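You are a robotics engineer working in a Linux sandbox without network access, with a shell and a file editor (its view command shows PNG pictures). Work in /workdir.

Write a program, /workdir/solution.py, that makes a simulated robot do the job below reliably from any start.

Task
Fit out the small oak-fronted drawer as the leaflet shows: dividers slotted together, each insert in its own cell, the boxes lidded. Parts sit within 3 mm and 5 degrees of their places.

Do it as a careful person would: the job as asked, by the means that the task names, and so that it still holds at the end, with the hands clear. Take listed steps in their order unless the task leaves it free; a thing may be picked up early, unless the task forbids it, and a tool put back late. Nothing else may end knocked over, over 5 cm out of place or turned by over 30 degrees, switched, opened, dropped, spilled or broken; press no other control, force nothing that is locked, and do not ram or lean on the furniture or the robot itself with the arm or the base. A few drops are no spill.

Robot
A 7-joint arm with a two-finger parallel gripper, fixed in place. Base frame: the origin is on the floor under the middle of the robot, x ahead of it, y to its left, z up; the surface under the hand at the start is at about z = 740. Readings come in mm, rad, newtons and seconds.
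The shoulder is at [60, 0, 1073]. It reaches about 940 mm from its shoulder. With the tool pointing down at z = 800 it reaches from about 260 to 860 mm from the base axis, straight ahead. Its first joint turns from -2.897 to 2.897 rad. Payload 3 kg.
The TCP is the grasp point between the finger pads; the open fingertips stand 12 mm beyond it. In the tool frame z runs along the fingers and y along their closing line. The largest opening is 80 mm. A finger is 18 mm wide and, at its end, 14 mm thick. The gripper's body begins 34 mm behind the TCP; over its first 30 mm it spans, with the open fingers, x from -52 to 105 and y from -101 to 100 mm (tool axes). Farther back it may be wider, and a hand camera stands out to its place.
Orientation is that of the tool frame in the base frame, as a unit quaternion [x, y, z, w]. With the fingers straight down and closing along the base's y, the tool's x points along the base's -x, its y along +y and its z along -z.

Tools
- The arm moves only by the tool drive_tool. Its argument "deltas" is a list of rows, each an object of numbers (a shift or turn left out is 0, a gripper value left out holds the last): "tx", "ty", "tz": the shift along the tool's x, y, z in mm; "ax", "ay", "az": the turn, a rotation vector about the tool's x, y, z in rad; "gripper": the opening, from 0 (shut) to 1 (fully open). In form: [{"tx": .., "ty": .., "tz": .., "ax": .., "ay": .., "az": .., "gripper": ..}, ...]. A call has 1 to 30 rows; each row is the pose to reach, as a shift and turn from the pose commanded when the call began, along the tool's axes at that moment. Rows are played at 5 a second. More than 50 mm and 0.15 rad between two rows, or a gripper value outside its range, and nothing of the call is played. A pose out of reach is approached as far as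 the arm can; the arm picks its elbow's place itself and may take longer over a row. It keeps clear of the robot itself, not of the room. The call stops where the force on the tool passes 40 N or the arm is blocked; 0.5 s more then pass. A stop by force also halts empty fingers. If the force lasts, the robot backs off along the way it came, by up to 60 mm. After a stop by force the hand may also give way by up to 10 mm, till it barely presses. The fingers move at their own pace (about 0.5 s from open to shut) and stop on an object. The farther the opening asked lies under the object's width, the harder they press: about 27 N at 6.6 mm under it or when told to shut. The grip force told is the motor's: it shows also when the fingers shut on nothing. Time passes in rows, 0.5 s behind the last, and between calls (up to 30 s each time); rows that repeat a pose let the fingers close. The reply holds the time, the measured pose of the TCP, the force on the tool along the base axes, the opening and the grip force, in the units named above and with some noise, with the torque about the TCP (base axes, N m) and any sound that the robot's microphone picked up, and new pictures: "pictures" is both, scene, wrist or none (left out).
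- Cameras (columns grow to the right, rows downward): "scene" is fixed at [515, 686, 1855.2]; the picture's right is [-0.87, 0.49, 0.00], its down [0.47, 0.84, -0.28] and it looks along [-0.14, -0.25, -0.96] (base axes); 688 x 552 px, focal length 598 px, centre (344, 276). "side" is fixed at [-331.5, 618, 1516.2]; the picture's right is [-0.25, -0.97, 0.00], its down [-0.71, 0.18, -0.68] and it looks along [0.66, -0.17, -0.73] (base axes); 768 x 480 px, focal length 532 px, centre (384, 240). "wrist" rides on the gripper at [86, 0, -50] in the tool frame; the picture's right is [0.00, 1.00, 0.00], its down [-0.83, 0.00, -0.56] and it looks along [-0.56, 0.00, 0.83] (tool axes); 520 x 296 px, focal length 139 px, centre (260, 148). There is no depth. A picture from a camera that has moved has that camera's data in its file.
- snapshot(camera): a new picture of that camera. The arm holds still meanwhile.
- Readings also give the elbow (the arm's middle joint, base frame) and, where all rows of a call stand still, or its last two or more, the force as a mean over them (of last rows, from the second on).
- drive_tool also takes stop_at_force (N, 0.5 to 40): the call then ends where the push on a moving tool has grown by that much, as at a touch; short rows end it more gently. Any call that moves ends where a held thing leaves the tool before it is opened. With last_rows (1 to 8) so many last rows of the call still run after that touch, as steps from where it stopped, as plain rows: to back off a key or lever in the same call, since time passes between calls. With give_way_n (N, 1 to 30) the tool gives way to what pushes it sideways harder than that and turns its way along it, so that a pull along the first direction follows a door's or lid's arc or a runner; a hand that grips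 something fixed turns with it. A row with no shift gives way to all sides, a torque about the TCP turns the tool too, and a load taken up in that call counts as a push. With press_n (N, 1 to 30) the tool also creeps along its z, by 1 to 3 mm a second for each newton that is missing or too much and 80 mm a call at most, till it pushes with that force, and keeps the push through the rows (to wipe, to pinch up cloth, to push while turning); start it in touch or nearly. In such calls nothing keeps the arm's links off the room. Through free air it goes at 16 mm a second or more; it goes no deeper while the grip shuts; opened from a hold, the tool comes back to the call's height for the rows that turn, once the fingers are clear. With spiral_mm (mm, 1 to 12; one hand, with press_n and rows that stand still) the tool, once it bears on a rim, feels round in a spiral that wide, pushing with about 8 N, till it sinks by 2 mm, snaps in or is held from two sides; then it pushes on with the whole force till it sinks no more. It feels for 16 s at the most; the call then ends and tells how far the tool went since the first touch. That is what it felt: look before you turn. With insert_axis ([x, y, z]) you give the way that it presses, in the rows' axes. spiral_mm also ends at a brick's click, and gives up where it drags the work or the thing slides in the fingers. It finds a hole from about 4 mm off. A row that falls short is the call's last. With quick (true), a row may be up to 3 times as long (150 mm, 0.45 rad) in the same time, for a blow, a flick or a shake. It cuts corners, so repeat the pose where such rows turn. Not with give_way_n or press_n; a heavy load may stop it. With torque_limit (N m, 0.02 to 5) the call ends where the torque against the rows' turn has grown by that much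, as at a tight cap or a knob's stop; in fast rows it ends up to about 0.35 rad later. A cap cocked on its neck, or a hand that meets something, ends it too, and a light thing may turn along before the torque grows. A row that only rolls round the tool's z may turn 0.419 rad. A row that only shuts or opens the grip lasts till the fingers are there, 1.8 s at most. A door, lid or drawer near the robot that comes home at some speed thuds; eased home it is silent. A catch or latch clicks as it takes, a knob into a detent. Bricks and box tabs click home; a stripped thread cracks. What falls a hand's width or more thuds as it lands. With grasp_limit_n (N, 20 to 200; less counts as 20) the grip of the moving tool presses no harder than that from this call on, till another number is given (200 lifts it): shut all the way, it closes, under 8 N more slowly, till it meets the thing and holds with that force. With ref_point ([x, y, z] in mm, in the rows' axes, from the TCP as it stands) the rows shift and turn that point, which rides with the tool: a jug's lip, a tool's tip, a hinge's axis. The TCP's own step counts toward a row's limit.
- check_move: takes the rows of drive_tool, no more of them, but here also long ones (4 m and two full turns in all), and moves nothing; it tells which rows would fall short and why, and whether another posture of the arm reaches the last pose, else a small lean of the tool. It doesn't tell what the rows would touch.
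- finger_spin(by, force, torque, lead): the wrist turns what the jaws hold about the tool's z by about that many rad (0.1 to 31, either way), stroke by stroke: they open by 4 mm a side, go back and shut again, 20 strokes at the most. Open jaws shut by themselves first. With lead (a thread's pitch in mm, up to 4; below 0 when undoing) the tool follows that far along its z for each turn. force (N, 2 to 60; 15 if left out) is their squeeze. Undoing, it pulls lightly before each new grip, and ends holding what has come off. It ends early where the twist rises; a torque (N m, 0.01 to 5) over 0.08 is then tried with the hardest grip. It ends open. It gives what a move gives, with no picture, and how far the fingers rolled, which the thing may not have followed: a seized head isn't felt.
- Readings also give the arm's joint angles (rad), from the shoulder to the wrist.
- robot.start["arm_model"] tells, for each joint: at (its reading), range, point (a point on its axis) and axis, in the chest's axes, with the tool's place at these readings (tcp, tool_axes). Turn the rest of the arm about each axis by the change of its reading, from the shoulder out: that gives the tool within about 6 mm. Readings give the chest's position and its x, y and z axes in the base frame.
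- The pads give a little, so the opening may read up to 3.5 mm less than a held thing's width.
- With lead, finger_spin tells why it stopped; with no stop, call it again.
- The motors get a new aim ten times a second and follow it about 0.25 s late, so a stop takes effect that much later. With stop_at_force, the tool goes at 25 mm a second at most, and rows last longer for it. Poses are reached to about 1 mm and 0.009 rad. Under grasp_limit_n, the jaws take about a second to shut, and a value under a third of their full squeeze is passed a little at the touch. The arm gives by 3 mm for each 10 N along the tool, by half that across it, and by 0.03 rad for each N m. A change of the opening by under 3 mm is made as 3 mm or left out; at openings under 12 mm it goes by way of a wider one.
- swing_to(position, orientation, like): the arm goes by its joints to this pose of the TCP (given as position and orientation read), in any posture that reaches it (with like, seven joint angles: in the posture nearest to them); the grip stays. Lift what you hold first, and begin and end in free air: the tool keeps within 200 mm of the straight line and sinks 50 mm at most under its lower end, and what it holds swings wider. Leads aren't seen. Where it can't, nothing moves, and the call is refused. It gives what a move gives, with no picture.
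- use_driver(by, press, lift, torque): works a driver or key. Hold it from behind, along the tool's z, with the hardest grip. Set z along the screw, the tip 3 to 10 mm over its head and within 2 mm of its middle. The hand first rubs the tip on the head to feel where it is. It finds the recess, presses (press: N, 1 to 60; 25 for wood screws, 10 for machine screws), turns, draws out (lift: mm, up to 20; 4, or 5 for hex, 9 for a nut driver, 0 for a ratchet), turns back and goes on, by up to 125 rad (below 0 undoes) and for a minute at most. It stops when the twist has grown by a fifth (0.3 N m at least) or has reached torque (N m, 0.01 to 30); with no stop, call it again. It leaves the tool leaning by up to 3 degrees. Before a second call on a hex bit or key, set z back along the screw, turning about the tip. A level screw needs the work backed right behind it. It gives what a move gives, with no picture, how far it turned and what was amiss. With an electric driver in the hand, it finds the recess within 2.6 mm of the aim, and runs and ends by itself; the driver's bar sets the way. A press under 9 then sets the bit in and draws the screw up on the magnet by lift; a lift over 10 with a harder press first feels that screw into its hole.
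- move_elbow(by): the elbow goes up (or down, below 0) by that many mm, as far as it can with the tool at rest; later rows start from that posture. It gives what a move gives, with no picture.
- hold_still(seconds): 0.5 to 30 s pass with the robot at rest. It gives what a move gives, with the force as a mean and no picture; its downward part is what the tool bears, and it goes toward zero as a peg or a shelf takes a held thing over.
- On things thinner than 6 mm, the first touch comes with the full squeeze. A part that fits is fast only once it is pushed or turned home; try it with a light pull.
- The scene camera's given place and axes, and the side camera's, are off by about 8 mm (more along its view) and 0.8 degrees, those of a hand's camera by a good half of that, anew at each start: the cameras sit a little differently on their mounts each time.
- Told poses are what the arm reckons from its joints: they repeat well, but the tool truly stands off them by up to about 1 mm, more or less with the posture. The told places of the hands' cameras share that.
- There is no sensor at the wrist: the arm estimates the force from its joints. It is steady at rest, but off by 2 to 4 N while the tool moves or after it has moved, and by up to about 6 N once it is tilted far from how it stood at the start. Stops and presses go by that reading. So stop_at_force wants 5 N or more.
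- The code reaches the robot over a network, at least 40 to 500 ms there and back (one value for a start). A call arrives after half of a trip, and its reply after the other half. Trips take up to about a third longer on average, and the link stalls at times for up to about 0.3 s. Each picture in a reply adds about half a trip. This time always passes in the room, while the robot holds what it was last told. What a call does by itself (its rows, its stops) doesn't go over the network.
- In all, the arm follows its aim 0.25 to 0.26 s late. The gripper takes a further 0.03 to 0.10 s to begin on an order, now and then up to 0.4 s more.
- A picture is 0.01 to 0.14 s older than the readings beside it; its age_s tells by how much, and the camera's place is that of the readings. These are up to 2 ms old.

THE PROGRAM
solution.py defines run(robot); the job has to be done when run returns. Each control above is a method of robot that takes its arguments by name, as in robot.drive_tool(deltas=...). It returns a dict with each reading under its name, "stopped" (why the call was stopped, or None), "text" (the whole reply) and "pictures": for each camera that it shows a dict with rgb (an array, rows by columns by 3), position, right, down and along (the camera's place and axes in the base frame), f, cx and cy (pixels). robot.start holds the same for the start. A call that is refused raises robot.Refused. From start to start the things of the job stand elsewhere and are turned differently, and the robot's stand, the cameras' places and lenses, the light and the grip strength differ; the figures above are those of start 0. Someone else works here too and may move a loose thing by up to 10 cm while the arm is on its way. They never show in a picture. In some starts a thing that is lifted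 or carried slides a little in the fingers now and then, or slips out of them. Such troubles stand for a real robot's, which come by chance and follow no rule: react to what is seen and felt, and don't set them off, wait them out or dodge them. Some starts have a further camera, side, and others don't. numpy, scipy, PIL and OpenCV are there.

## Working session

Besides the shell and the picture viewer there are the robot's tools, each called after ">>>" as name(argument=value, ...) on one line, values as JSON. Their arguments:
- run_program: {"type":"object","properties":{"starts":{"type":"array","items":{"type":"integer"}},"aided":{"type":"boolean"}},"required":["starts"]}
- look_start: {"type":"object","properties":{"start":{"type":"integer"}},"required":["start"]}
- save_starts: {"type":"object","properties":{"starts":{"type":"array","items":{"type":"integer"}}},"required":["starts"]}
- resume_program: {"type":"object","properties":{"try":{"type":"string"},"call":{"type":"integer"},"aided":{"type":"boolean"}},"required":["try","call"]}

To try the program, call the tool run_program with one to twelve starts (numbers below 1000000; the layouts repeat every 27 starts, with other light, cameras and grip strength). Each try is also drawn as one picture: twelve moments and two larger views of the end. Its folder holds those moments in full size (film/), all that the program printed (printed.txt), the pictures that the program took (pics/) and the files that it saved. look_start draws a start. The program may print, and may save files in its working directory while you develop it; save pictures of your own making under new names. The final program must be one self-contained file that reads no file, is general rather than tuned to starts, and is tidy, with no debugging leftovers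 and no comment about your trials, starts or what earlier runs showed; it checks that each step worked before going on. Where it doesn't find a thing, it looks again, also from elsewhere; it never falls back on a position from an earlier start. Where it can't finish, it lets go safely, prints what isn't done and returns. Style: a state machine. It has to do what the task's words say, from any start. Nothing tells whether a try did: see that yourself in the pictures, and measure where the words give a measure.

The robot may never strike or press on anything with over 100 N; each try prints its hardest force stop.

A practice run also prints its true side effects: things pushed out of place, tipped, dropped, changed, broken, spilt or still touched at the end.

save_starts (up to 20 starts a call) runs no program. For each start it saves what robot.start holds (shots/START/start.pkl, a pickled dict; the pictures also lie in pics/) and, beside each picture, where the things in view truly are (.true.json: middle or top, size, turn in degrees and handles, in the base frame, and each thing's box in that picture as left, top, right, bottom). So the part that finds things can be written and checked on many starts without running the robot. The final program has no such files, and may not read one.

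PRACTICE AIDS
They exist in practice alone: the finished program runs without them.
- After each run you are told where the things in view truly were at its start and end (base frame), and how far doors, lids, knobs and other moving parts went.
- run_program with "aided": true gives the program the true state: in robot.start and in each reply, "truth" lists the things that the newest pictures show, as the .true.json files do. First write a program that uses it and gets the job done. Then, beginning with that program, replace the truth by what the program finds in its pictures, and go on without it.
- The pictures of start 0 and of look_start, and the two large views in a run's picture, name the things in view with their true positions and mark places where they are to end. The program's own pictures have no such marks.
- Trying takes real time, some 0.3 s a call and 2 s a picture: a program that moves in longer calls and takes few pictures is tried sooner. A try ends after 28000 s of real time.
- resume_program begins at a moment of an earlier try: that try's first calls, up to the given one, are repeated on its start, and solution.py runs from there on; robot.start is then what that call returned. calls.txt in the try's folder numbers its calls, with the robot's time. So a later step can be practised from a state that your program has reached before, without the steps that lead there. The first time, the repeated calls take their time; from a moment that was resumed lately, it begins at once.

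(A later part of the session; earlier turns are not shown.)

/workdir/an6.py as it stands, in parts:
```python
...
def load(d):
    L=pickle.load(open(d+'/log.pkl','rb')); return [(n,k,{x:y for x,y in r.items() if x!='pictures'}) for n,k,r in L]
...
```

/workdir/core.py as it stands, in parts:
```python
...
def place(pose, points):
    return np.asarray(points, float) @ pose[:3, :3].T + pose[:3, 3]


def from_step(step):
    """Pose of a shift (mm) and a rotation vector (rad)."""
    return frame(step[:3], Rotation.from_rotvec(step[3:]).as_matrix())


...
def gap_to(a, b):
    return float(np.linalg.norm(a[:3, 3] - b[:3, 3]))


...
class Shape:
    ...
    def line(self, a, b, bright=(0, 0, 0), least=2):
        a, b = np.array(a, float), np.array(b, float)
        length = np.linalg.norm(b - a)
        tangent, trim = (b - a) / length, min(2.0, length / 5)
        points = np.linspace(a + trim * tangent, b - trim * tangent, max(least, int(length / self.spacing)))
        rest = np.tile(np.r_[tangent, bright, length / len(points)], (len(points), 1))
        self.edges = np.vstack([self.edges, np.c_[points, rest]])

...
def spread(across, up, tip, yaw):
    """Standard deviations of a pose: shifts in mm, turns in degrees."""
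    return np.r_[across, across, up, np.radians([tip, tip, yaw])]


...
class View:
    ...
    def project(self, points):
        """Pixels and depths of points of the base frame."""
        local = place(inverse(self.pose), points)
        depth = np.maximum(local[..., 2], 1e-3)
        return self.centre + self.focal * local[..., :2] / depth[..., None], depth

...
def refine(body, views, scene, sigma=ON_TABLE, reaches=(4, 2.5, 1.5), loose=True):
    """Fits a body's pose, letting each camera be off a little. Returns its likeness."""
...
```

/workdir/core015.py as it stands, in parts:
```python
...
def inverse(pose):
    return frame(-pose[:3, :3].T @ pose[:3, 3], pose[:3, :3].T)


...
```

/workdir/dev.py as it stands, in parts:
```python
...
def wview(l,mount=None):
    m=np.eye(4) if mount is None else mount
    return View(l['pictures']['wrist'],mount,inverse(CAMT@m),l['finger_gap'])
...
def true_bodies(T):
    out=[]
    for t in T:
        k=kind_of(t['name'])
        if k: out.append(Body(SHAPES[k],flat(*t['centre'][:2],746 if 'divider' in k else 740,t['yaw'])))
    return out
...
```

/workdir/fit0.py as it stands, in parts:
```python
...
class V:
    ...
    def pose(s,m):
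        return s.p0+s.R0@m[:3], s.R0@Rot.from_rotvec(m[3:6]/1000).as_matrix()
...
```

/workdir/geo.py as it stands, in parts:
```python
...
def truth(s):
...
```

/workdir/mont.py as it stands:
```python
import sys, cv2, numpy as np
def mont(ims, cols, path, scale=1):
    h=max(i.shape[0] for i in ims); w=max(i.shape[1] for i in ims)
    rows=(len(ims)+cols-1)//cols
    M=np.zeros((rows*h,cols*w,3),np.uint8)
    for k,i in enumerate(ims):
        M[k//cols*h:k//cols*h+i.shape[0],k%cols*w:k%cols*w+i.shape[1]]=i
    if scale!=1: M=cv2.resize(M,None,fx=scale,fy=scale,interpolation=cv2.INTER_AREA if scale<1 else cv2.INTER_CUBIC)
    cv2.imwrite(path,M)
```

```bash
cd /workdir && grep -h '^sits stand' runs/017_start*/dbg.txt | cut -c1-170; grep -h '^sits lid' runs/017_start*/dbg.txt | cut -c1-170; cat runs/017_start37/dbg.txt
```

```text
sits stand at (-99, -66) 1 False 0.39 [-0.    0.49  3.66] 0.65 51.9 [  2.72  -0.29  47.03  28.32 140.23  -3.53] col 0.37
sits stand at (-99, -66) 2 False 0.42 [0.   0.54 5.21] 0.65 27.73 [ 0.91  1.49 26.91  2.33 26.21  1.46] col 0.35
sits stand at (-99, -66) 1 False 0.16 [ 0.22  0.   -3.76] 0.51 45.68 [ -1.25  -0.61  44.38 -40.69   3.59  30.27] col 0.35
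sits stand at (-99, -66) 2 False 0.17 [ 0.19 -0.04 -3.53] 0.58 27.77 [  0.62   1.53  26.44 -30.58  15.35  12.31] col 0.37
sits stand at (-99, -66) 1 False 0.22 [ 0.01 -0.03  2.79] 0.78 46.72 [ -0.67  -1.87  46.01 -12.75  11.65   4.02] col 0.27
sits stand at (-99, -66) 2 False 0.24 [ 0.05 -0.34  3.45] 0.67 27.4 [ 1.05  0.48 27.01 -5.64  7.92  4.45] col 0.4
sits stand at (-99, -66) 1 False 0.07 [-0.14 -0.02  1.96] 0.77 46.73 [-0.16 -1.45 46.24 -4.92 11.92  4.28] col 0.55
sits stand at (-99, -66) 2 False 0.19 [-0.01 -0.53  0.86] 0.62 46.63 [ -0.68  -1.43  44.55 -32.48  39.32  14.65] col 0.33
sits stand at (-99, -66) 1 False 0.42 [0.01 1.   6.2 ] 0.66 41.4 [ 4.43 -1.55 39.18 -3.78 73.22  9.58] col 0.23
sits stand at (-99, -66) 2 False 0.46 [ 0.08  1.25 12.42] 0.6 50.24 [   2.09   -2.63   43.12 -123.8   122.92   -0.42] col 0.21
sits stand at (-99, -66) 1 True 0.46 [0.03 0.41 8.81] 0.56 31.94 [ 2.41  0.31 30.81  5.52 33.31  0.82] col 0.95
sits stand at (-99, -66) 2 True 0.57 [ 0.44 -0.04 -0.12] 0.68 38.04 [ -1.29  -1.45  36.71 -30.26 -15.81  -3.85] col 0.87
sits lid at (33, -66) 1 False 0.57 [-0.22  0.68 -4.13] 0.76 8.14 [  -0.32    0.21    3.28 -145.1    25.54   -3.59] col 0.96
sits lid at (33, -66) 2 False 0.5 [-0.37  1.15  4.49] 0.68 9.11 [   0.16   -0.21    4.38 -147.68  -17.69  -11.95] col 0.98
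sits lid at (33, -66) 1 True 0.56 [ 0.35 -1.37  0.39] 0.82 1.7 [  0.1    2.62  -0.78 -19.08  12.43   0.04] col 0.96
sits lid at (99, 0) 1 True 0.63 [ 0.19 -1.81 -2.11] 0.66 0.83 [  0.15  -2.02  -0.3  -14.59   3.6   -0.71] col 0.94
sits lid at (-33, 0) 1 False 0.36 [  0.83  -0.68 -10.95] 0.56 6.56 [  2.65  -3.22   1.87  85.86 -77.68 -38.44] col 0.96
sits lid at (-33, 0) 2 True 0.5 [ 1.04 -0.6  -8.52] 0.57 1.99 [  1.04  -0.51  -1.25  -2.41 -23.17  -5.83] col 0.98
sits lid at (33, -66) 1 True 0.48 [1.15 0.2  6.41] 0.72 2.83 [  0.44   3.29  -2.25  -3.23 -16.6   -9.62] col 0.96
sits lid at (99, 0) 1 True 0.55 [ 0.42 -0.96  3.78] 0.65 2.13 [  0.25  -1.73   0.22 -34.5   31.88   6.52] col 0.96
sits lid at (-33, 0) 1 False 0.54 [ 1.14  0.12 -0.21] 0.67 15.29 [ -0.87   0.39   8.28  -2.91 246.74  -8.44] col 0.94
sits lid at (-33, 0) 2 False 0.49 [ 1.22  0.27 -0.54] 0.63 16.74 [ -0.73   0.07   8.56 -38.34 253.59   0.06] col 0.97
sits lid at (33, -66) 1 True 0.59 [ -0.3   -0.89 -16.22] 0.78 3.09 [ -0.21   0.5   -2.48  -2.13 -18.79 -12.1 ] col 0.96
sits lid at (99, 0) 1 True 0.68 [ 0.53 -0.57 -0.54] 0.74 2.28 [  0.09  -0.54  -1.15 -18.92  20.03   6.91] col 0.96
sits lid at (-33, 0) 1 False 0.25 [  1.04  -0.02 -41.85] 0.59 6.41 [   1.02   -0.86   -3.26  -62.06   46.62 -113.5 ] col 0.43
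sits lid at (-33, 0) 2 False 0.2 [  1.14  -0.31 -22.41] 0.45 8.59 [   1.1     1.38   -7.68    0.57   30.19 -105.46] col 0.35
sits lid at (33, -66) 1 False 0.37 [ -0.35  -0.76 -28.88] 0.57 5.16 [  0.08  -1.82   1.88 -90.9  -22.36 -25.19] col 0.92
sits lid at (33, -66) 2 True 0.39 [ -0.8   -2.22 -32.45] 0.44 5.52 [  0.73  -4.68   3.36 -37.7  -37.01 -23.44] col 0.98
sits lid at (99, 0) 1 True 0.49 [ 1.09 -1.02 -4.65] 0.54 1.96 [  0.77  -1.4   -0.69 -25.48  18.08   2.21] col 0.96
sits lid at (-33, 0) 1 True 0.56 [ 0.45 -1.06  1.38] 0.67 2.56 [-0.05  0.83 -2.33  7.21 -0.57  3.06] col 0.96
sits lid at (33, -66) 1 False 0.57 [ 1.64  0.42 -1.98] 0.71 5.86 [  2.52  -2.7    4.71 -34.44   5.23  -1.77] col 0.96
sits lid at (33, -66) 2 False 0.49 [ -0.21  -0.03 -15.44] 0.66 8.42 [  2.94  -5.2    6.28  41.9  -32.36 -32.24] col 0.97
sits lid at (33, -66) 1 True 0.57 [ -0.3   -1.14 -18.31] 0.72 2.4 [ -0.07  -0.18  -0.    55.19 -27.04 -27.14] col 0.96
sits lid at (99, 0) 1 False 0.53 [ 1.44 -2.77 -5.38] 0.71 7.97 [  3.36  -3.23   6.63  41.32   4.65 -13.66] col 0.96
sits lid at (99, 0) 2 False 0.5 [1.55 0.18 7.05] 0.63 7.74 [ 3.71 -3.41  6.99 22.18 -3.81 -7.73] col 0.98
sits lid at (99, 0) 1 True 0.56 [-2.29  0.39  0.87] 0.59 1.26 [ -2.37   0.08   0.61 -18.99   3.7    4.17] col 0.96
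sits lid at (-33, 0) 1 True 0.42 [0.64 0.16 4.99] 0.73 2.89 [-0.28  0.81 -2.76 -0.47 -3.81 -2.22] col 0.96
sits lid at (33, -66) 1 True 0.67 [ 0.75 -2.49 -9.1 ] 0.78 4.77 [  1.41  -4.56   3.28 -22.84 -28.76 -14.96] col 0.82
sits lid at (99, 0) 1 True 0.62 [ 0.07 -1.09  1.7 ] 0.66 1.25 [ -0.06  -1.29  -0.42 -18.4   10.14   5.17] col 0.94
sits lid at (-33, 0) 1 True 0.54 [ 0.48 -2.05  5.78] 0.64 3.66 [  0.37   0.35  -1.76 -53.52  11.37   3.91] col 0.96
sits lid at (33, -66) 1 True 0.71 [ 0.16  1.8  -2.1 ] 0.82 0.81 [ 0.23  2.58  0.43  6.89  6.34 -5.63] col 0.96
sits lid at (99, 0) 1 True 0.62 [ 0.45 -1.27 -3.33] 0.67 2.03 [  0.12  -1.36  -1.01 -18.15  16.75   0.85] col 0.96
sits lid at (-33, 0) 1 True 0.61 [ 0.62 -0.13 10.43] 0.72 2.24 [  2.25  -0.3    1.2    5.2  -30.65   7.11] col 0.96
sits lid at (33, -66) 1 True 0.61 [  0.75  -1.69 -10.13] 0.74 3.58 [  0.97  -0.97  -1.4   44.91 -29.75 -16.86] col 0.96
sits lid at (99, 0) 1 True 0.58 [ -1.93  -0.43 -10.79] 0.62 1.61 [ -2.34  -0.63  -0.45 -24.82  14.96  -3.91] col 0.96
sits lid at (-33, 0) 1 True 0.66 [ 0.22 -1.2   3.94] 0.7 1.39 [ 0.1  -0.7  -1.28 -2.86 -1.12  3.28] col 0.95
sits lid at (33, -66) 2 True 0.6 [ 3.12 -1.03  2.65] 0.73 1.4 [  3.81  -1.26  -0.59 -17.7  -10.11  -0.59] col 0.97
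sits lid at (99, 0) 2 True 0.45 [-1.12 -1.09 -6.25] 0.52 1.52 [-1.45 -1.33 -1.29 -1.41  6.44 -7.34] col 0.97
sits lid at (-33, 0) 2 True 0.51 [ 0.01 -0.51  2.18] 0.57 0.96 [-0.18 -0.05 -0.64  9.68 -1.53 -3.81] col 0.98
STATE find_drawer 0.0 call 0
PRINT Cannot go on: the drawer was not found
STATE give_up 62.0 call 10
STATE finish 62.0 call 10
PRINT Not done: long divider at (0, -33); long divider at (0, 33); short divider at (66, 0); short divider at (0, 0); short divider at (-66, 0); box at (33, -66); box at (99, 0); box at (-33, 0); lid at (33, -66); lid at (99, 0); lid at (-33, 0); stand at (-99, -66); block at (-33, 66); block at (33, 66); cup at (-99, 66); cup at (99, 66)
```

```bash
cd /workdir && awk '/^plan short/{f=1} f' runs/017_start30/dbg.txt | grep -v -E '^  pic|^STATE (approach|grasp|carry|choose)' | cut -c1-190 | head -90
```

```text
plan short divider at (66, 0) [151.   699.75 746.  ] (28, 0, 2.1778314021563423, None) tilt 0.0  margin 64.73
approach short divider True 0.81 0.5 [-0.67 -0.13  0.    0.    0.   -1.34]
grasp 0.48 [ 0.5   0.39  1.67 -0.34  3.04  4.01]
grasp 0.49 [-0.09  0.53  0.48 -0.27  3.06  3.17]
gap 5.2 [ 1.5 -0.7  0.5] 37.0
STATE align 163.7 call 56
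in hand 0.51 [-0.12 -0.17 -0.3   0.4  -0.74 -3.84] 0.6 [  1.72  -0.21   0.36   5.   -61.44  -5.01] SLID
sight 0.7 [-0.37 -0.06  0.26  0.09  1.42  0.77]
align 0 [-0.59  0.79 25.91  7.8  60.89 -9.22]
in hand 0.67 [ 0.1  -0.   -0.06 -0.9  -0.84  0.3 ] 0.68 [ 0.17 -0.01 -0.04 -6.81 -4.05 -0.16] 
sight 0.71 [-0.46  0.    0.24 -0.13  2.89 -0.31]
align 0 [ 0.44 -0.35  0.65 -0.52  2.42  1.55]
settle 2 0.29
STATE insert 168.6 call 59
lower 12.6 [ 1.8 -1.3  1.8] stopped in row 6: the force on the tool 
in hand 0.52 [ 0.   -0.06  0.11 -0.93  0.18  1.29] 0.54 [  0.59  -0.14   1.47  -8.15 -44.13  -1.6 ] 
CAUGHT short divider 0 9.4 0.0
STATE level 172.6 call 62
in hand 0.72 [-0.05  0.07 -0.01  0.12  0.2  -1.26] 0.75 [ 0.08  0.08 -0.47  0.44  6.72 -1.05] 
level -2.65 [-3.2 -3.8 15.9] [ -0.     0.     0.    -3.28 -58.84   4.73]
STATE align 179.8 call 67
in hand 0.6 [ 0.03  0.05 -0.59 -1.04 -1.19  1.95] 0.65 [-0.58  0.05 -3.58 -3.81 -7.6   2.73] 
sight 0.74 [ 0.27 -0.21  0.01 -0.13  0.23  0.56]
align 1 [ -0.89 -14.35   7.41  -3.92  -1.4   -5.74]
in hand 0.55 [ 0.15 -0.07 -0.22  0.39 -0.65 -2.72] 0.58 [  0.46  -0.05  -2.3    2.72 -44.55  -1.68] 
sight 0.73 [ 0.04 -0.25 -0.29 -0.43  0.88  0.82]
align 1 [-1.37  0.27 27.19  1.93  3.69 -8.3 ]
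in hand 0.62 [ 0.23 -0.   -0.2  -1.08 -0.57  2.36] 0.68 [ -0.53  -0.15   0.29  -7.9  -68.58  -2.15] 
sight 0.74 [-0.27  0.    0.27  0.03  3.28 -0.66]
align 1 [ 0.9   0.19 -0.67  1.98  3.8   5.56]
settle 8 0.5
STATE insert 193.0 call 77
lower 11.9 [ 1.6 -0.6 -0.1] stopped in row 7: the force on the tool 
in hand 0.51 [ 0.05 -0.06 -0.09 -0.74 -0.11  1.61] 0.56 [  -2.29   -0.22    0.99   -7.02 -127.99   -4.61] 
CAUGHT short divider 1 10.1 -0.0
STATE level 197.2 call 80
in hand 0.53 [ 0.13  0.1  -0.13  0.6  -0.13 -3.12] 0.57 [  0.64   0.08  -1.97   2.66 -57.19  -2.66] 
lower 8.45 [ 0.9 -1.2 -0.1] stopped in row 5: the force on the tool 
level -1.55 [ 0.9 -1.2 -0.1] [ 0.   -0.   -0.    0.48 -4.08  4.68]
STATE align 204.1 call 85
in hand 0.49 [-0.36 -0.08 -0.7  -0.74 -1.09 -0.58] 0.56 [ -0.81  -0.16  -1.44  -6.   -55.5   -2.63] 
sight 0.71 [-0.21 -0.27  0.04 -0.48  2.42 -1.2 ]
align 2 [  0.11 -13.78  14.19  -1.8    1.6   -5.47]
in hand 0.52 [ 0.14 -0.03 -0.29  0.52 -0.93 -0.4 ] 0.56 [ -0.36   0.01  -0.92   1.85 -53.04   0.6 ] 
sight 0.71 [-0.05  0.3   0.65  1.12  2.78  0.82]
align 2 [ 1.18  1.35 26.44  2.78 -0.15  1.58]
in hand 0.57 [ 0.06  0.03 -0.14 -1.24 -0.01  2.6 ] 0.66 [ 3.88  0.13 -1.97 -1.84 18.83  3.56] SLID
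sight 0.74 [-0.57 -0.25  0.4  -0.67  2.58 -0.85]
align 2 [  3.9    0.28  -2.13  -0.14 -17.18   3.82]
in hand 0.56 [-0.06 -0.03  0.04 -0.13 -0.01 -0.07] 0.56 [-0.4   0.01 -0.53 -1.47 19.76  1.09] 
sight 0.75 [-0.37 -0.14  0.19 -0.41  1.92 -0.21]
align 2 [-0.77 -0.31  0.67  1.49 -1.43 -3.48]
settle 9 0.55
STATE insert 220.1 call 97
lower 15.2 [ 1.9 -1.2  1.8] stopped in row 5: the force on the tool 
in hand 0.5 [0.05 0.01 0.16 0.05 0.23 0.74] 0.54 [ -3.11  -0.04  -1.07  -3.97 -55.89  -0.77] 
CAUGHT short divider 2 6.8 0.0
STATE level 223.7 call 100
in hand 0.45 [-0.08 -0.05  0.06  0.57  0.03 -3.62] 0.54 [ -3.56  -0.04   0.4    2.92 -83.04  -3.1 ] SLID
lower 7.73 [-0.5 -2.4  0.4] stopped in row 5: the force on the tool 
level -2.27 [-0.5 -2.4  0.4] [  0.     0.     0.    -3.3  -59.42   4.53]
STATE align 230.9 call 105
in hand 0.51 [-0.38 -0.03 -0.57 -0.35 -0.35 -1.49] 0.58 [ 1.72  0.13 -4.63 -4.75 34.55  2.82] 
sight 0.73 [-0.07 -0.22  0.   -1.07  1.56 -0.63]
align 3 [ -0.78 -15.92  13.75  -0.84   1.04  -9.31]
in hand 0.51 [ 0.08 -0.02 -0.14  0.78 -0.02 -0.55] 0.56 [  0.25   0.    -1.99   3.28 -42.69   0.3 ] 
sight 0.7 [-0.4   0.22  0.45  0.65  3.5  -0.2 ]
align 3 [ 0.81 -0.75 27.77  4.85 -8.06 -0.96]
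in hand 0.54 [ 0.13 -0.01 -0.1  -0.88 -0.16  1.87] 0.63 [  2.4   -0.03  -1.69  -0.89 -99.08  -1.88] SLID
sight 0.75 [-0.47  0.06  0.31  0.35  3.31 -0.89]
align 3 [  1.89   1.29  -2.81  -1.18 102.4   -2.21]
in hand 0.58 [-0.22  0.    0.1   0.52  0.41  0.16] 0.65 [-0.57  0.05 -0.82  4.1  28.76  1.71] 
sight 0.69 [-0.34  0.16  0.35 -0.32  2.8  -0.55]
align 3 [ 0.65 -0.35  0.22 -5.23 -1.12 -1.5 ]
settle 3 0.37
STATE insert 240.3 call 111
lower 10.2 [ 0.2 -2.7  1. ] stopped in row 7: the force on the tool 
in hand 0.49 [ 0.08 -0.05  0.12 -0.37  0.23 -1.16] 0.54 [  2.03   0.14  -1.81  -1.8  143.74   6.59] 
CAUGHT short divider 3 11.8 0.0
STATE level 244.7 call 114
in hand 0.63 [-0.08 -0.02  0.26 -0.28  0.58 -0.11] 0.73 [-3.08  0.    0.11  1.07  4.95  0.5 ] SLID
lower 7.9 [ 1.1 -1.3 -0.2] stopped in row 6: the force on the tool 
level -2.1 [ 1.1 -1.3 -0.2] [  0.     0.     0.     1.09 -95.32   9.04]
STATE align 252.0 call 119
in hand 0.45 [ 0.53  0.03 -0.05 -0.78 -0.53  2.21] 0.56 [  2.84   0.19  -4.82  -5.05 -32.06   5.83] SLID
sight 0.73 [-0.26 -0.59  0.13 -1.1   2.42 -1.31]
align 4 [ -0.13 -14.42   9.22  -5.9   32.9   -3.32]
in hand 0.55 [ 0.   -0.04  0.1   0.93 -0.72 -2.1 ] 0.58 [ 0.34 -0.1   1.74  6.03 43.91 -1.95] 
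sight 0.72 [-0.23  0.82  0.54  2.42  2.51  0.43]
align 4 [-0.54  0.39 27.86 -0.51  1.17 -6.84]
```

```bash
cd /workdir && awk '/^plan short/{f=1} f' runs/017_start30/dbg.txt | grep -E '^  pic|^in hand|^grasp|^sight' | head -16 | cut -c1-40; python3 - <<'E'
import pickle,cv2,numpy as np
L=pickle.load(open('/workdir/runs/017_start30/log.pkl','rb'))
ims=[]
for i in range(50,66):
    n,k,r=L[i]
    print(i,n,{a:b for a,b in k.items() if a!='deltas'},len(k.get('deltas',[])),r.get('position'),r.get('contact_force'),(r.get('stopped') or '')[:100],list(r['pictures']))
    if i in (54,55,56,58,59,61,62) and 'wrist' in r['pictures']: ims.append(cv2.resize(r['pictures']['wrist']['rgb'][::-1,::-1,::-1][:,160:360],None,fx=3,fy=3,interpolation=cv2.INTER_CUBIC))
cv2.imwrite('/workdir/v/a.png',np.hstack(ims[-3:]))
E
```

```text
  pic 18
grasp 0.48 [ 0.5   0.39  1.67 -0.34  3.0
  pic 19
grasp 0.49 [-0.09  0.53  0.48 -0.27  3.0
in hand 0.51 [-0.12 -0.17 -0.3   0.4  -0
  pic 20
sight 0.7 [-0.37 -0.06  0.26  0.09  1.42
  pic 21
in hand 0.67 [ 0.1  -0.   -0.06 -0.9  -0
  pic 22
sight 0.71 [-0.46  0.    0.24 -0.13  2.8
  pic 23
in hand 0.52 [ 0.   -0.06  0.11 -0.93  0
  pic 24
in hand 0.72 [-0.05  0.07 -0.01  0.12  0
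  pic 25
50 drive_tool {} 2 [115.3, 663.4, 853.0] [1.8, -0.5, 0.6]  []
51 drive_tool {'stop_at_force': 10} 9 [115.0, 663.6, 783.3] [1.0, -1.0, 0.2]  []
52 snapshot {'camera': 'wrist'} 0 None None  ['wrist']
53 drive_tool {'stop_at_force': 10, 'pictures': 'wrist'} 2 [115.1, 663.7, 781.1] [1.5, -0.8, 0.2]  ['wrist']
54 drive_tool {} 3 [115.1, 663.7, 781.2] [1.5, -0.7, 0.5]  []
55 drive_tool {} 4 [115.1, 663.5, 805.3] [0.5, -1.4, -1.6]  []
56 drive_tool {'pictures': 'wrist'} 21 [441.7, 347.0, 874.4] [1.2, -0.9, -0.1]  ['wrist']
57 drive_tool {'stop_at_force': 12, 'pictures': 'wrist'} 4 [441.6, 348.5, 849.1] [1.0, -0.9, 0.9]  ['wrist']
58 drive_tool {} 2 [441.5, 348.5, 848.6] [0.8, -1.1, 0.6]  []
59 drive_tool {} 2 [441.3, 347.6, 847.8] [1.1, -0.6, 0.6]  []
60 drive_tool {'stop_at_force': 6} 10 [441.0, 347.8, 838.4] [1.8, -1.3, 1.8] stopped in row 6: the force on the tool changed by as much as was asked; the commanded pose now lies []
61 snapshot {'camera': 'wrist'} 0 None None  ['wrist']
62 drive_tool {'pictures': 'wrist'} 4 [441.6, 347.5, 867.8] [1.3, -0.5, -1.5]  ['wrist']
63 drive_tool {} 2 [432.1, 358.0, 858.5] [2.8, -1.0, -1.0]  []
64 drive_tool {'stop_at_force': 6} 5 [432.0, 357.9, 843.5] [1.7, -0.7, -0.3]  []
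65 drive_tool {'stop_at_force': 20} 2 [432.2, 358.0, 842.8] [0.5, -1.1, -0.9]  []
```

View /workdir/v/a.png

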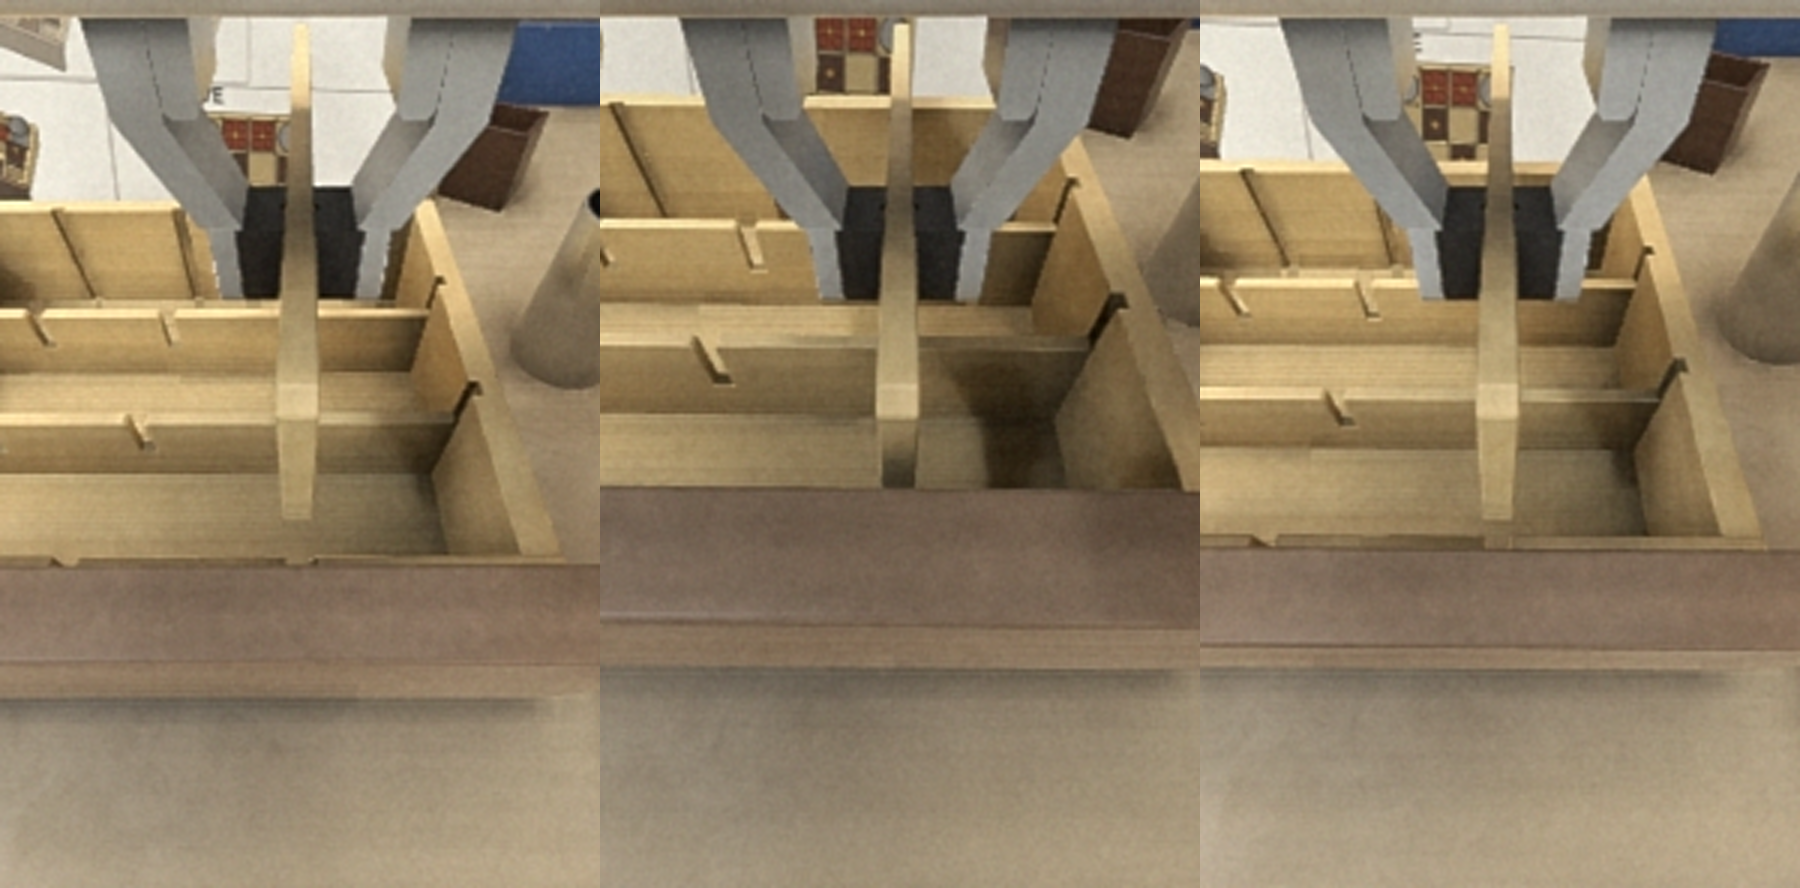

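```bash
cd /workdir && cat > ovm.py <<'E'
import sys,glob,cv2,numpy as np
from mont import mont
d=sys.argv[1]; x0,x1=map(int,sys.argv[2].split(':')); k=float(sys.argv[3]); cols=int(sys.argv[4])
ims=[]
for n in sys.argv[5:]:
    f=glob.glob(f'runs/{d}/ov{int(n):03d}_*')[0]; im=cv2.imread(f)[:,x0:x1].copy(); cv2.putText(im,f.split('/')[-1][2:-4],(2,14),0,.5,(255,255,255),1); ims.append(im)
mont(ims,cols,'v/a.png',k)
E
python3 ovm.py 017_start30 420:620 2 4 19 20 22 24
```

```text
(no output)
```

View /workdir/v/a.png

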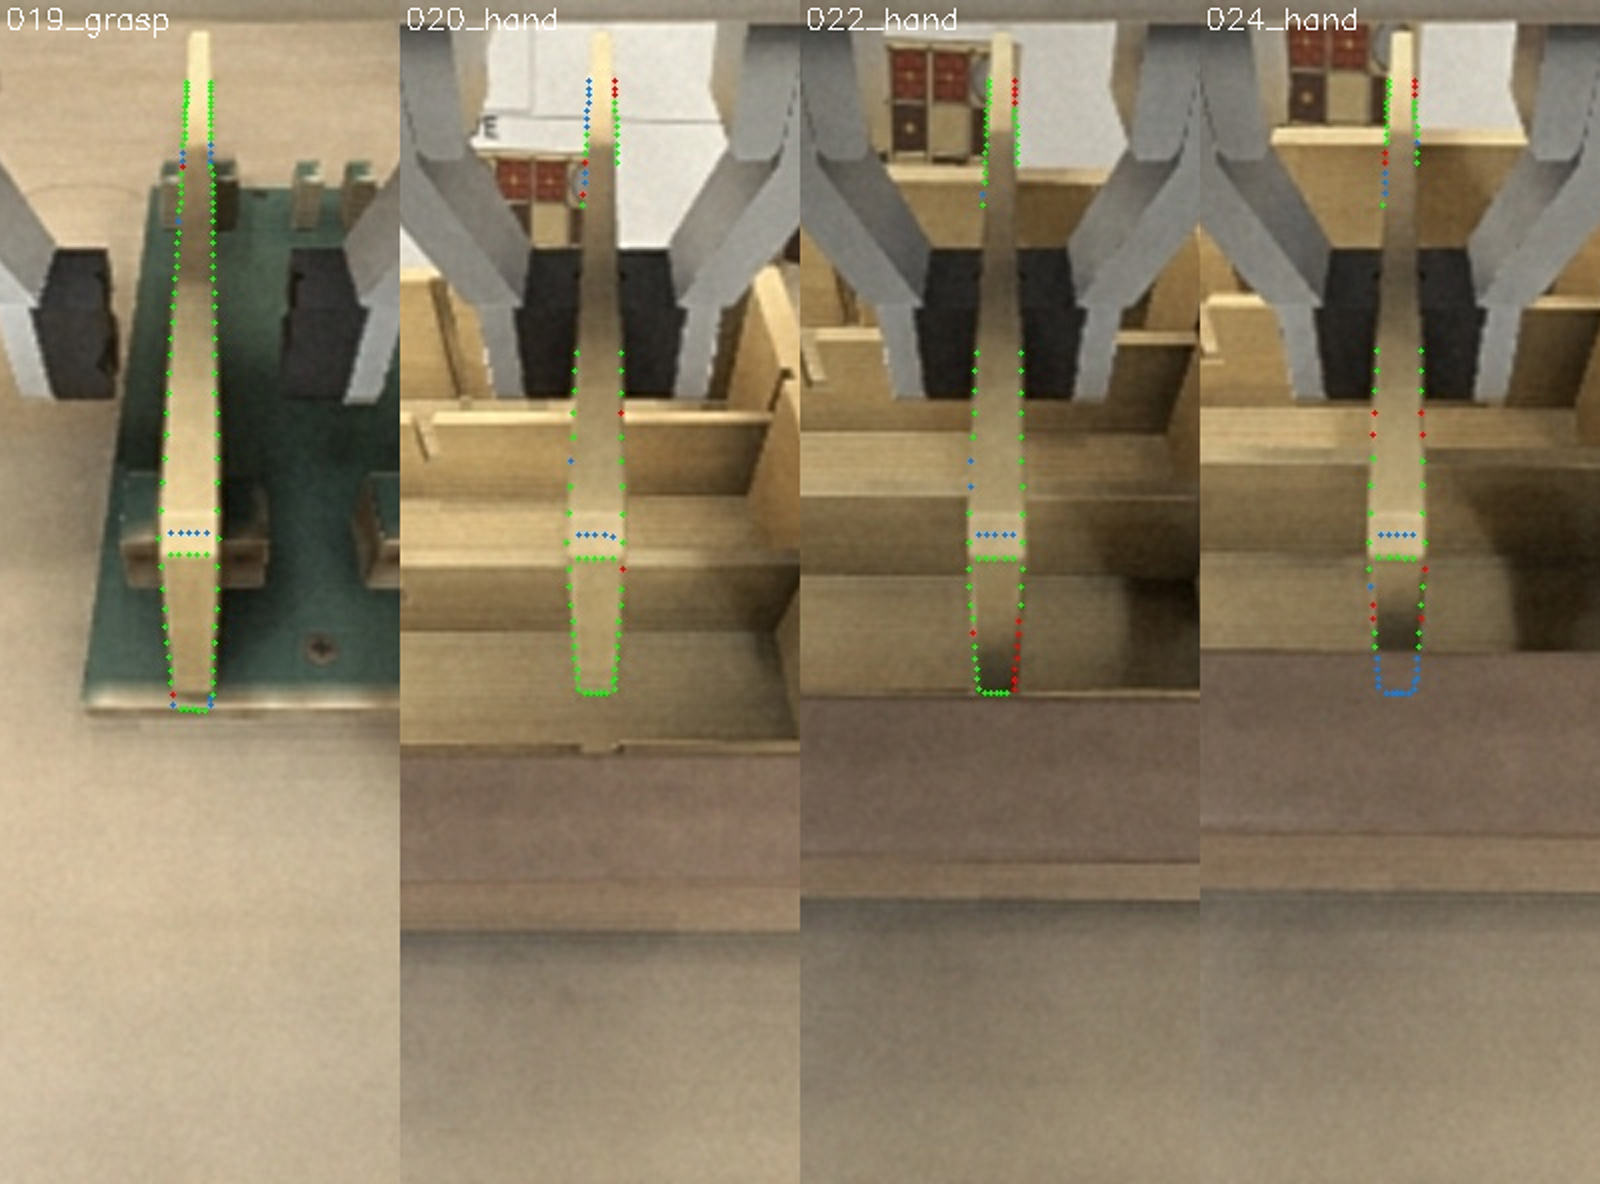

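```bash
cd /workdir && python3 - <<'E'
import pickle,cv2,numpy as np
L=pickle.load(open('/workdir/runs/017_start30/log.pkl','rb'))
im=L[53][2]['pictures']['wrist']['rgb'][::-1,::-1,::-1]
cv2.imwrite('/workdir/v/a.png',cv2.resize(im[60:230,230:520],None,fx=6,fy=6,interpolation=cv2.INTER_CUBIC))
E
```

```text
(no output)
```

View /workdir/v/a.png

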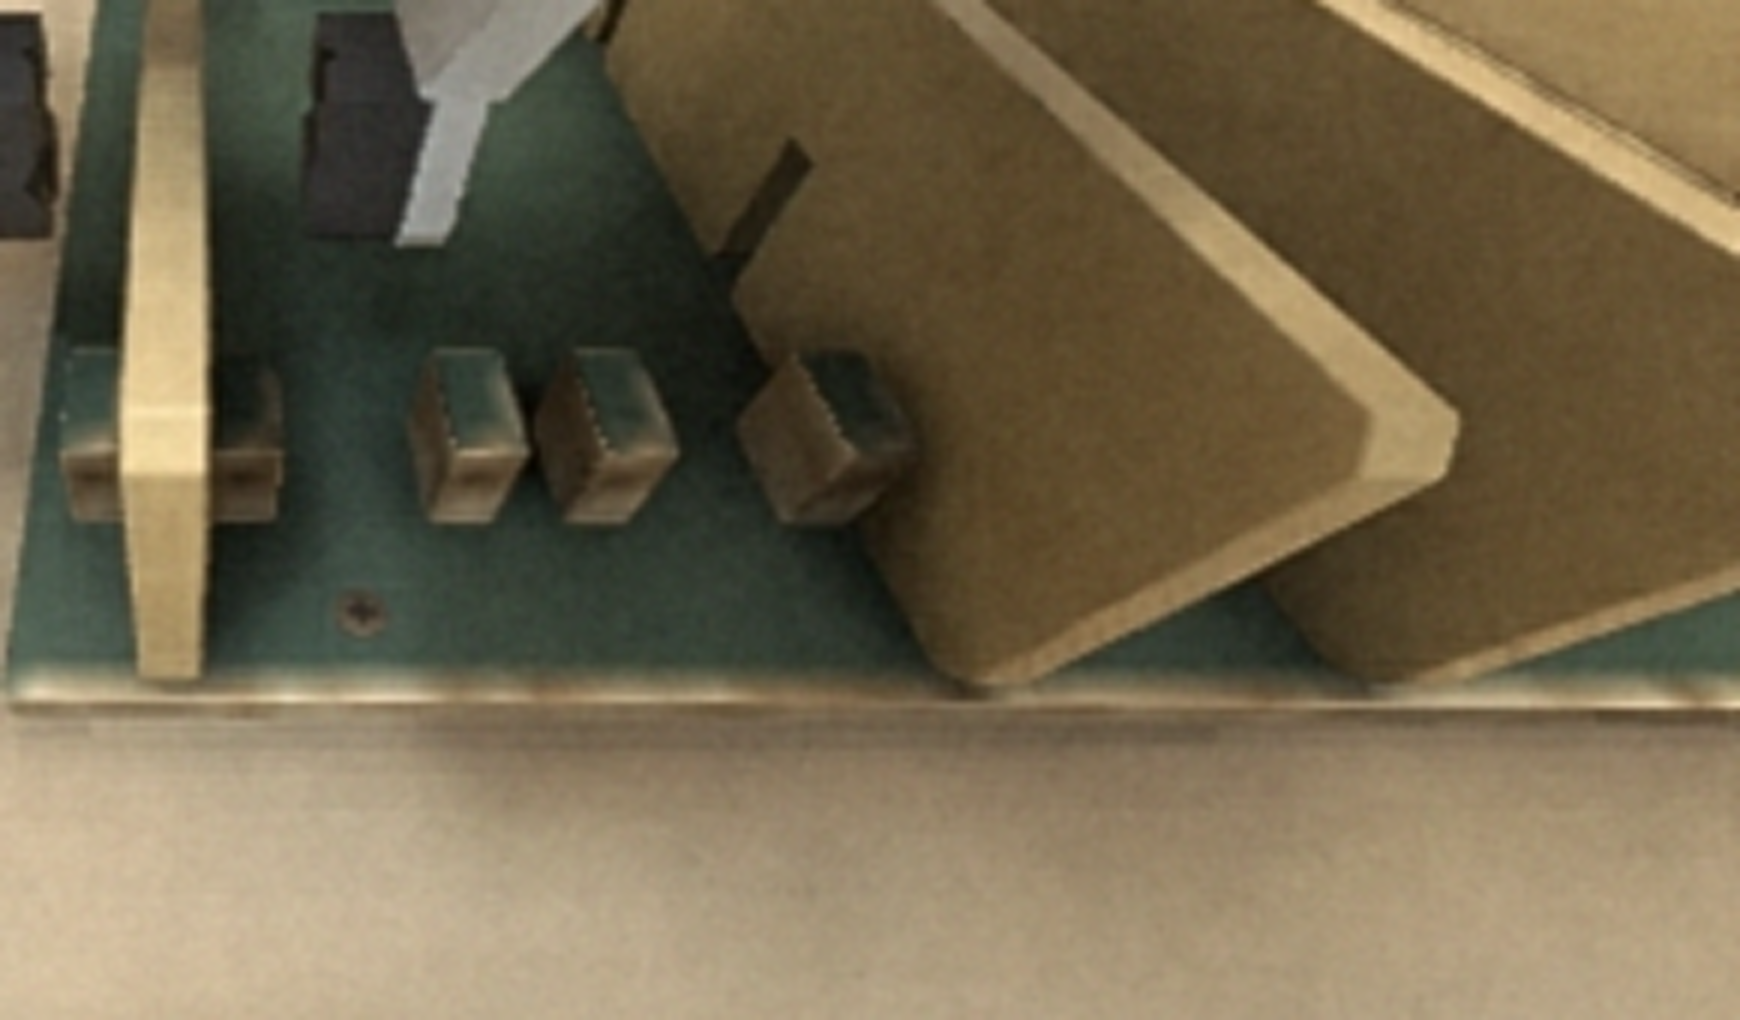

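```bash
cd /workdir && cat > an13.py <<'E'
from dev import *
import re,geo
def mount_of(d):
    l=[x for x in open(d+'/dbg.txt') if x.startswith('mount')][-1]; a=re.findall(r'\[([^\]]*)\]',l)
    return from_step(np.array(a[0].split(),float)/MRAD), from_step(np.array(a[2].split(),float)/MRAD)
if __name__=='__main__':
    d='runs/017_start30'; L=pickle.load(open(d+'/log.pkl','rb')); m,Dp=mount_of(d)
    v=wview(L[53][2],m); B=[b for b in true_bodies(geo.truth(3)) if b.kind=='short divider']
    B.sort(key=lambda b:gap_to(b.pose,v.pose)); ims=[]
    for b in B[1:]:
        print(refine(b,[v],B,spread(2,.3,0,1),loose=False))
        eye=place(inverse(b.pose),v.pose[:3,3]); sx,sy=np.sign(eye[:2]); print(eye)
        X,Z=np.meshgrid(np.arange(20,110,.0625),np.arange(46,-6,-.0625))
        P=place(b.pose,np.stack([sx*X,0*X+3*sy,Z],-1)); px=v.project(P)[0].astype(np.float32)
        im=cv2.remap(v.rgb[...,::-1].copy(),px[...,0],px[...,1],cv2.INTER_CUBIC); im=np.clip(im*1.5,0,255).astype(np.uint8)
        for x in (29.35,36.65,90,95,99.5): cv2.line(im,(int((x-20)*16),0),(int((x-20)*16),900),(255,255,0),1)
        for z in (0,5,20,35,40): cv2.line(im,(0,int((46-z)*16)),(1500,int((46-z)*16)),(255,255,0),1)
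        ims.append(im)
    cv2.imwrite('v/a.png',ims[0])
E
python3 an13.py
```

```text
0.2723818615899844
[-135.03   83.29   82.03]
0.728971101707936
[-133.02  124.36   81.67]
```

View /workdir/v/a.png

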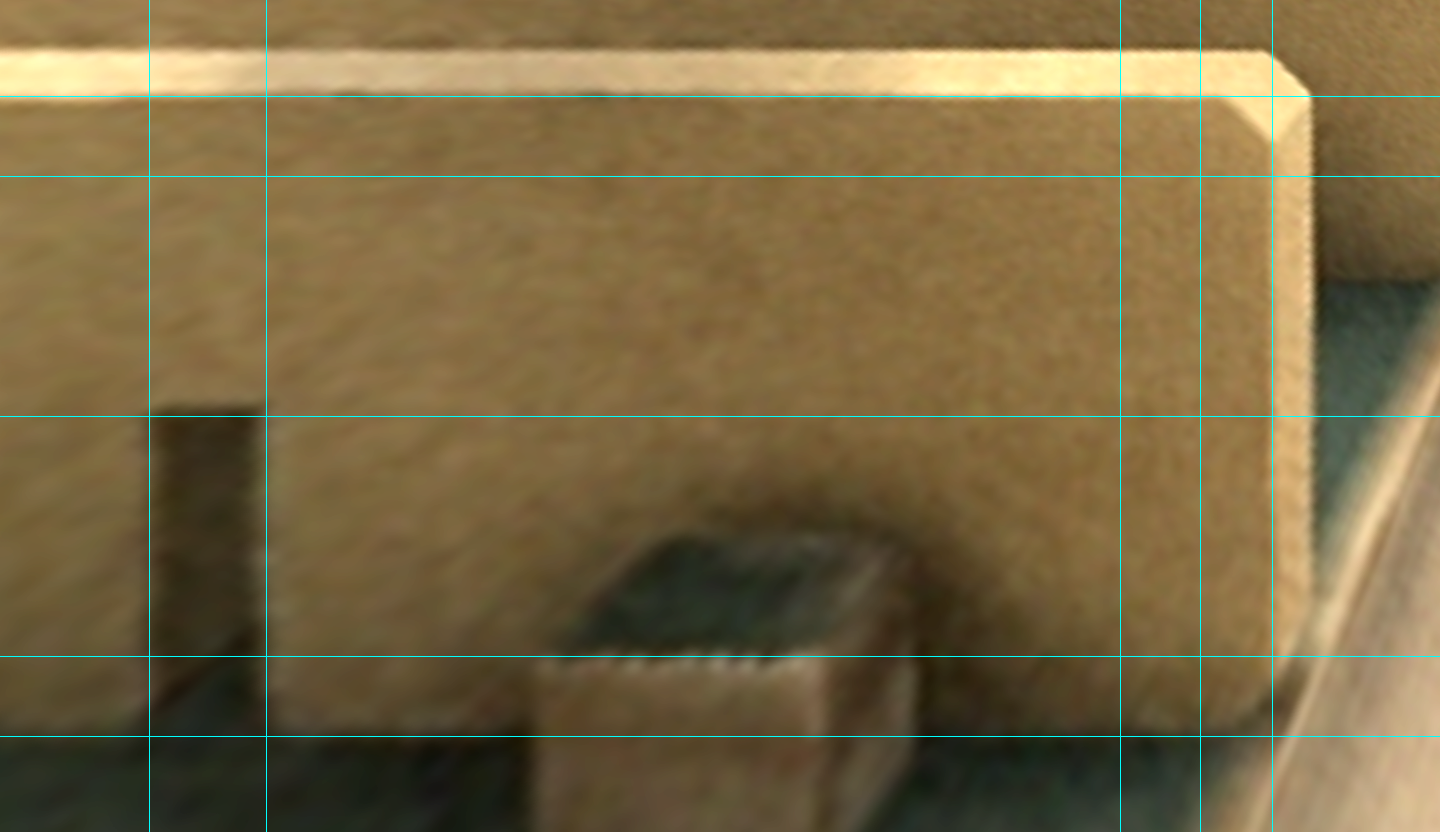

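```bash
cd /workdir && awk '/^plan lid/{f=1} f' runs/017_start27/dbg.txt | grep -v -E '^STATE (approach|grasp|carry|choose|insert|align)|^sight|^settle' | awk '/^  pic/{printf " #%s",$2; next}{printf "\n%s",substr($0,1,150)}' | head -64
```

```text
plan lid at (33, -66) [379.6 220.8 740. ] (38, 90, 2.375046083848556, None) tilt 0.0  margin 133.46
approach lid True 0.72 0.75 [ 0.81  0.36  0.    0.    0.   -4.11] #94
grasp 0.38 [-2.14  0.76  0.57  4.07  1.27 -9.97] #95
grasp 0.4 [-0.07 -0.13 -0.1   4.33  1.14 -5.45]
gap 14.8 [-0.5 -1.  -0.3] 34.2
in hand 0.58 [-0.09  0.04 -0.18  0.87 -1.03 -5.77] 0.6 [ -0.02   0.07  -0.5    1.53 -19.4   -6.95]  #96 #97
align 0 [ 1.   -0.35 27.23 -0.85 -0.91 -0.95]
in hand 0.61 [-0.14  0.06  0.08 -0.12 -1.    0.03] 0.62 [-0.09  0.07 -0.04 -0.57 -7.92 -0.5 ]  #98 #99
align 0 [ 1.49  1.56 -0.36 -0.74  1.22  2.52]
lower 6.33 [-0.2 -1.4  0.8] stopped in row 4: the force on the tool 
lower 6.33 [-2.7 -2.1  1.2] stopped in row 3: the force on the tool 
insert 4.33 drop 0.0 [-2.7 -2.1  1.2] 14.8
CAUGHT lid 0 8.0 0.0
in hand 0.6 [ 0.07 -0.02  0.24  0.68  1.   -2.41] 0.63 [ 0.43 -0.25  0.09 20.07 42.14  8.85]  #100 #101
align 1 [-0.78 -0.05 19.79 -0.4  -0.07 -5.96]
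in hand 0.48 [-0.11  0.01  0.15  0.25  1.06  0.59] 0.54 [-6.24  1.32  2.47  1.44  2.09 -0.37]  #102 #103
align 1 [ 0.   -0.54  0.25 -0.03 -1.64  9.  ]
lower 6.85 [-1.4 -2.5  0.7] stopped in row 3: the force on the tool 
lower 6.85 [-1.  -1.2  1.6] stopped in row 2: the force on the tool 
insert 4.85 drop 0.0 [-1.  -1.2  1.6] 14.8
CAUGHT lid 1 7.9 0.0
in hand 0.6 [ 0.02 -0.02 -0.02  0.67  0.6   2.49] 0.61 [ 0.47 -0.23 -0.33 20.79 37.82 13.6 ]  #104 #105
align 2 [ 0.34  2.03 19.74  0.83 -2.06  1.94]
in hand 0.48 [-0.1   0.02  0.13  0.27  0.84  0.38] 0.56 [-2.14  1.49  0.65 -2.2  14.73 -8.85]  #106 #107
align 2 [ 0.38  0.05  0.08 -0.07  3.59 13.84]
lower 7.28 [-1.7 -1.4 -1.1] stopped in row 3: the force on the tool 
lower 7.28 [ 0.3 -1.7  1.6] stopped in row 2: the force on the tool 
insert 5.28 drop 0.0 [ 0.3 -1.7  1.6] 14.8
CAUGHT lid 2 7.1 0.0
in hand 0.62 [ 0.14 -0.03 -0.19  1.13  1.03 -1.05] 0.63 [ 0.26 -0.22  0.1  11.46 37.46 10.17]  #108 #109
align 3 [  0.11  -1.4   18.91  -0.81   1.85 -11.9 ]
in hand 0.46 [-0.1  -0.    0.13  0.29  1.06  0.85] 0.52 [-2.57  1.84  0.96 -6.77 16.71 -8.02]  #110 #111
align 3 [ 1.01 -0.17  0.36 -0.03  0.85 11.45]
lower 7.97 [-0.8  1.2 -1.2] stopped in row 3: the force on the tool 
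lower 7.87 [-1.2 -0.4  0.4] stopped in row 2: the force on the tool 
insert 5.87 drop 0.0 [-1.2 -0.4  0.4] 14.8
CAUGHT lid 3 6.9 0.0
in hand 0.55 [ 0.35 -0.03 -0.31 -0.63  1.58  3.09] 0.63 [ 0.73 -0.18 -0.44  6.6  45.71  9.59] SLID #112 #113
align 4 [ -1.57  -0.07  18.57   5.83 -45.07  -2.23]
in hand 0.46 [-0.25  0.15  0.09 -1.57 -1.08 -5.26] 0.53 [ -2.95   1.96   1.37 -21.04   4.82 -11.39]  #114 #115
align 4 [-1.   -1.44  0.32 -0.39 -4.02 -0.93]
lower 6.87 [-1.3 -0.6  0.6] stopped in row 4: the force on the tool 
lower 6.87 [-1.2 -1.4  2.5] stopped in row 2: the force on the tool 
insert 4.87 drop 0.0 [-1.2 -1.4  2.5] 14.8
CAUGHT lid 4 8.6 0.0
in hand 0.62 [ 0.17 -0.1  -0.08  0.96 -0.11  0.51] 0.64 [ 0.32 -0.16 -0.09  5.87 10.24  5.85]  #116 #117
align 5 [ 2.54  3.08 20.26 -1.98 -2.54 -2.22]
in hand 0.58 [-0.26  0.18  0.   -0.02 -0.24 -2.98] 0.59 [-0.17  0.15 -0.16  0.41 -9.26 -2.42]  #118 #119
align 5 [ 0.58  0.01 -0.06 -5.12  8.24  7.59]
lower 7.27 [-1.2 -0.5  0.3] stopped in row 4: the force on the tool 
lower 7.27 [-1.6 -0.8 -1.4] stopped in row 2: the force on the tool 
insert 5.27 drop 0.0 [-1.6 -0.8 -1.4] 14.8
CAUGHT lid 5 7.2 0.0
in hand 0.56 [ 0.23 -0.16 -0.07  0.87 -0.49  2.28] 0.58 [ 0.39 -0.27 -0.05  6.75 14.14  9.35]  #120 #121
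align 6 [-1.06 -1.09 18.85 -5.36 -0.   -7.99]
in hand 0.49 [-0.12  0.09 -0.01  0.31 -0.54 -1.93] 0.5 [ -5.48   0.34   2.15  -1.45 -13.13  -5.01]  #122 #123
align 6 [-0.8  -0.18  0.65 -2.69  1.84  5.17]
lower 7.31 [-1.8 -0.4  1.8] stopped in row 4: the force on the tool 
lower 7.21 [-1.9 -0.6  1.8] stopped in row 2: the force on the tool 
insert 5.21 drop 0.0 [-1.9 -0.6  1.8] 14.8
CAUGHT lid 6 7.8 0.0
in hand 0.6 [ 0.2  -0.1  -0.12  0.74 -0.13  2.79] 0.62 [ 0.29 -0.21  0.02  6.19 19.18  9.51]  #124 #125
align 7 [ 3.15 -0.41 18.86 -0.12  1.4  -4.17]
```

```bash
cd /workdir && python3 ovm.py 017_start27 340:700 1.6 3 95 96 97 98 99 103
```

```text
(no output)
```

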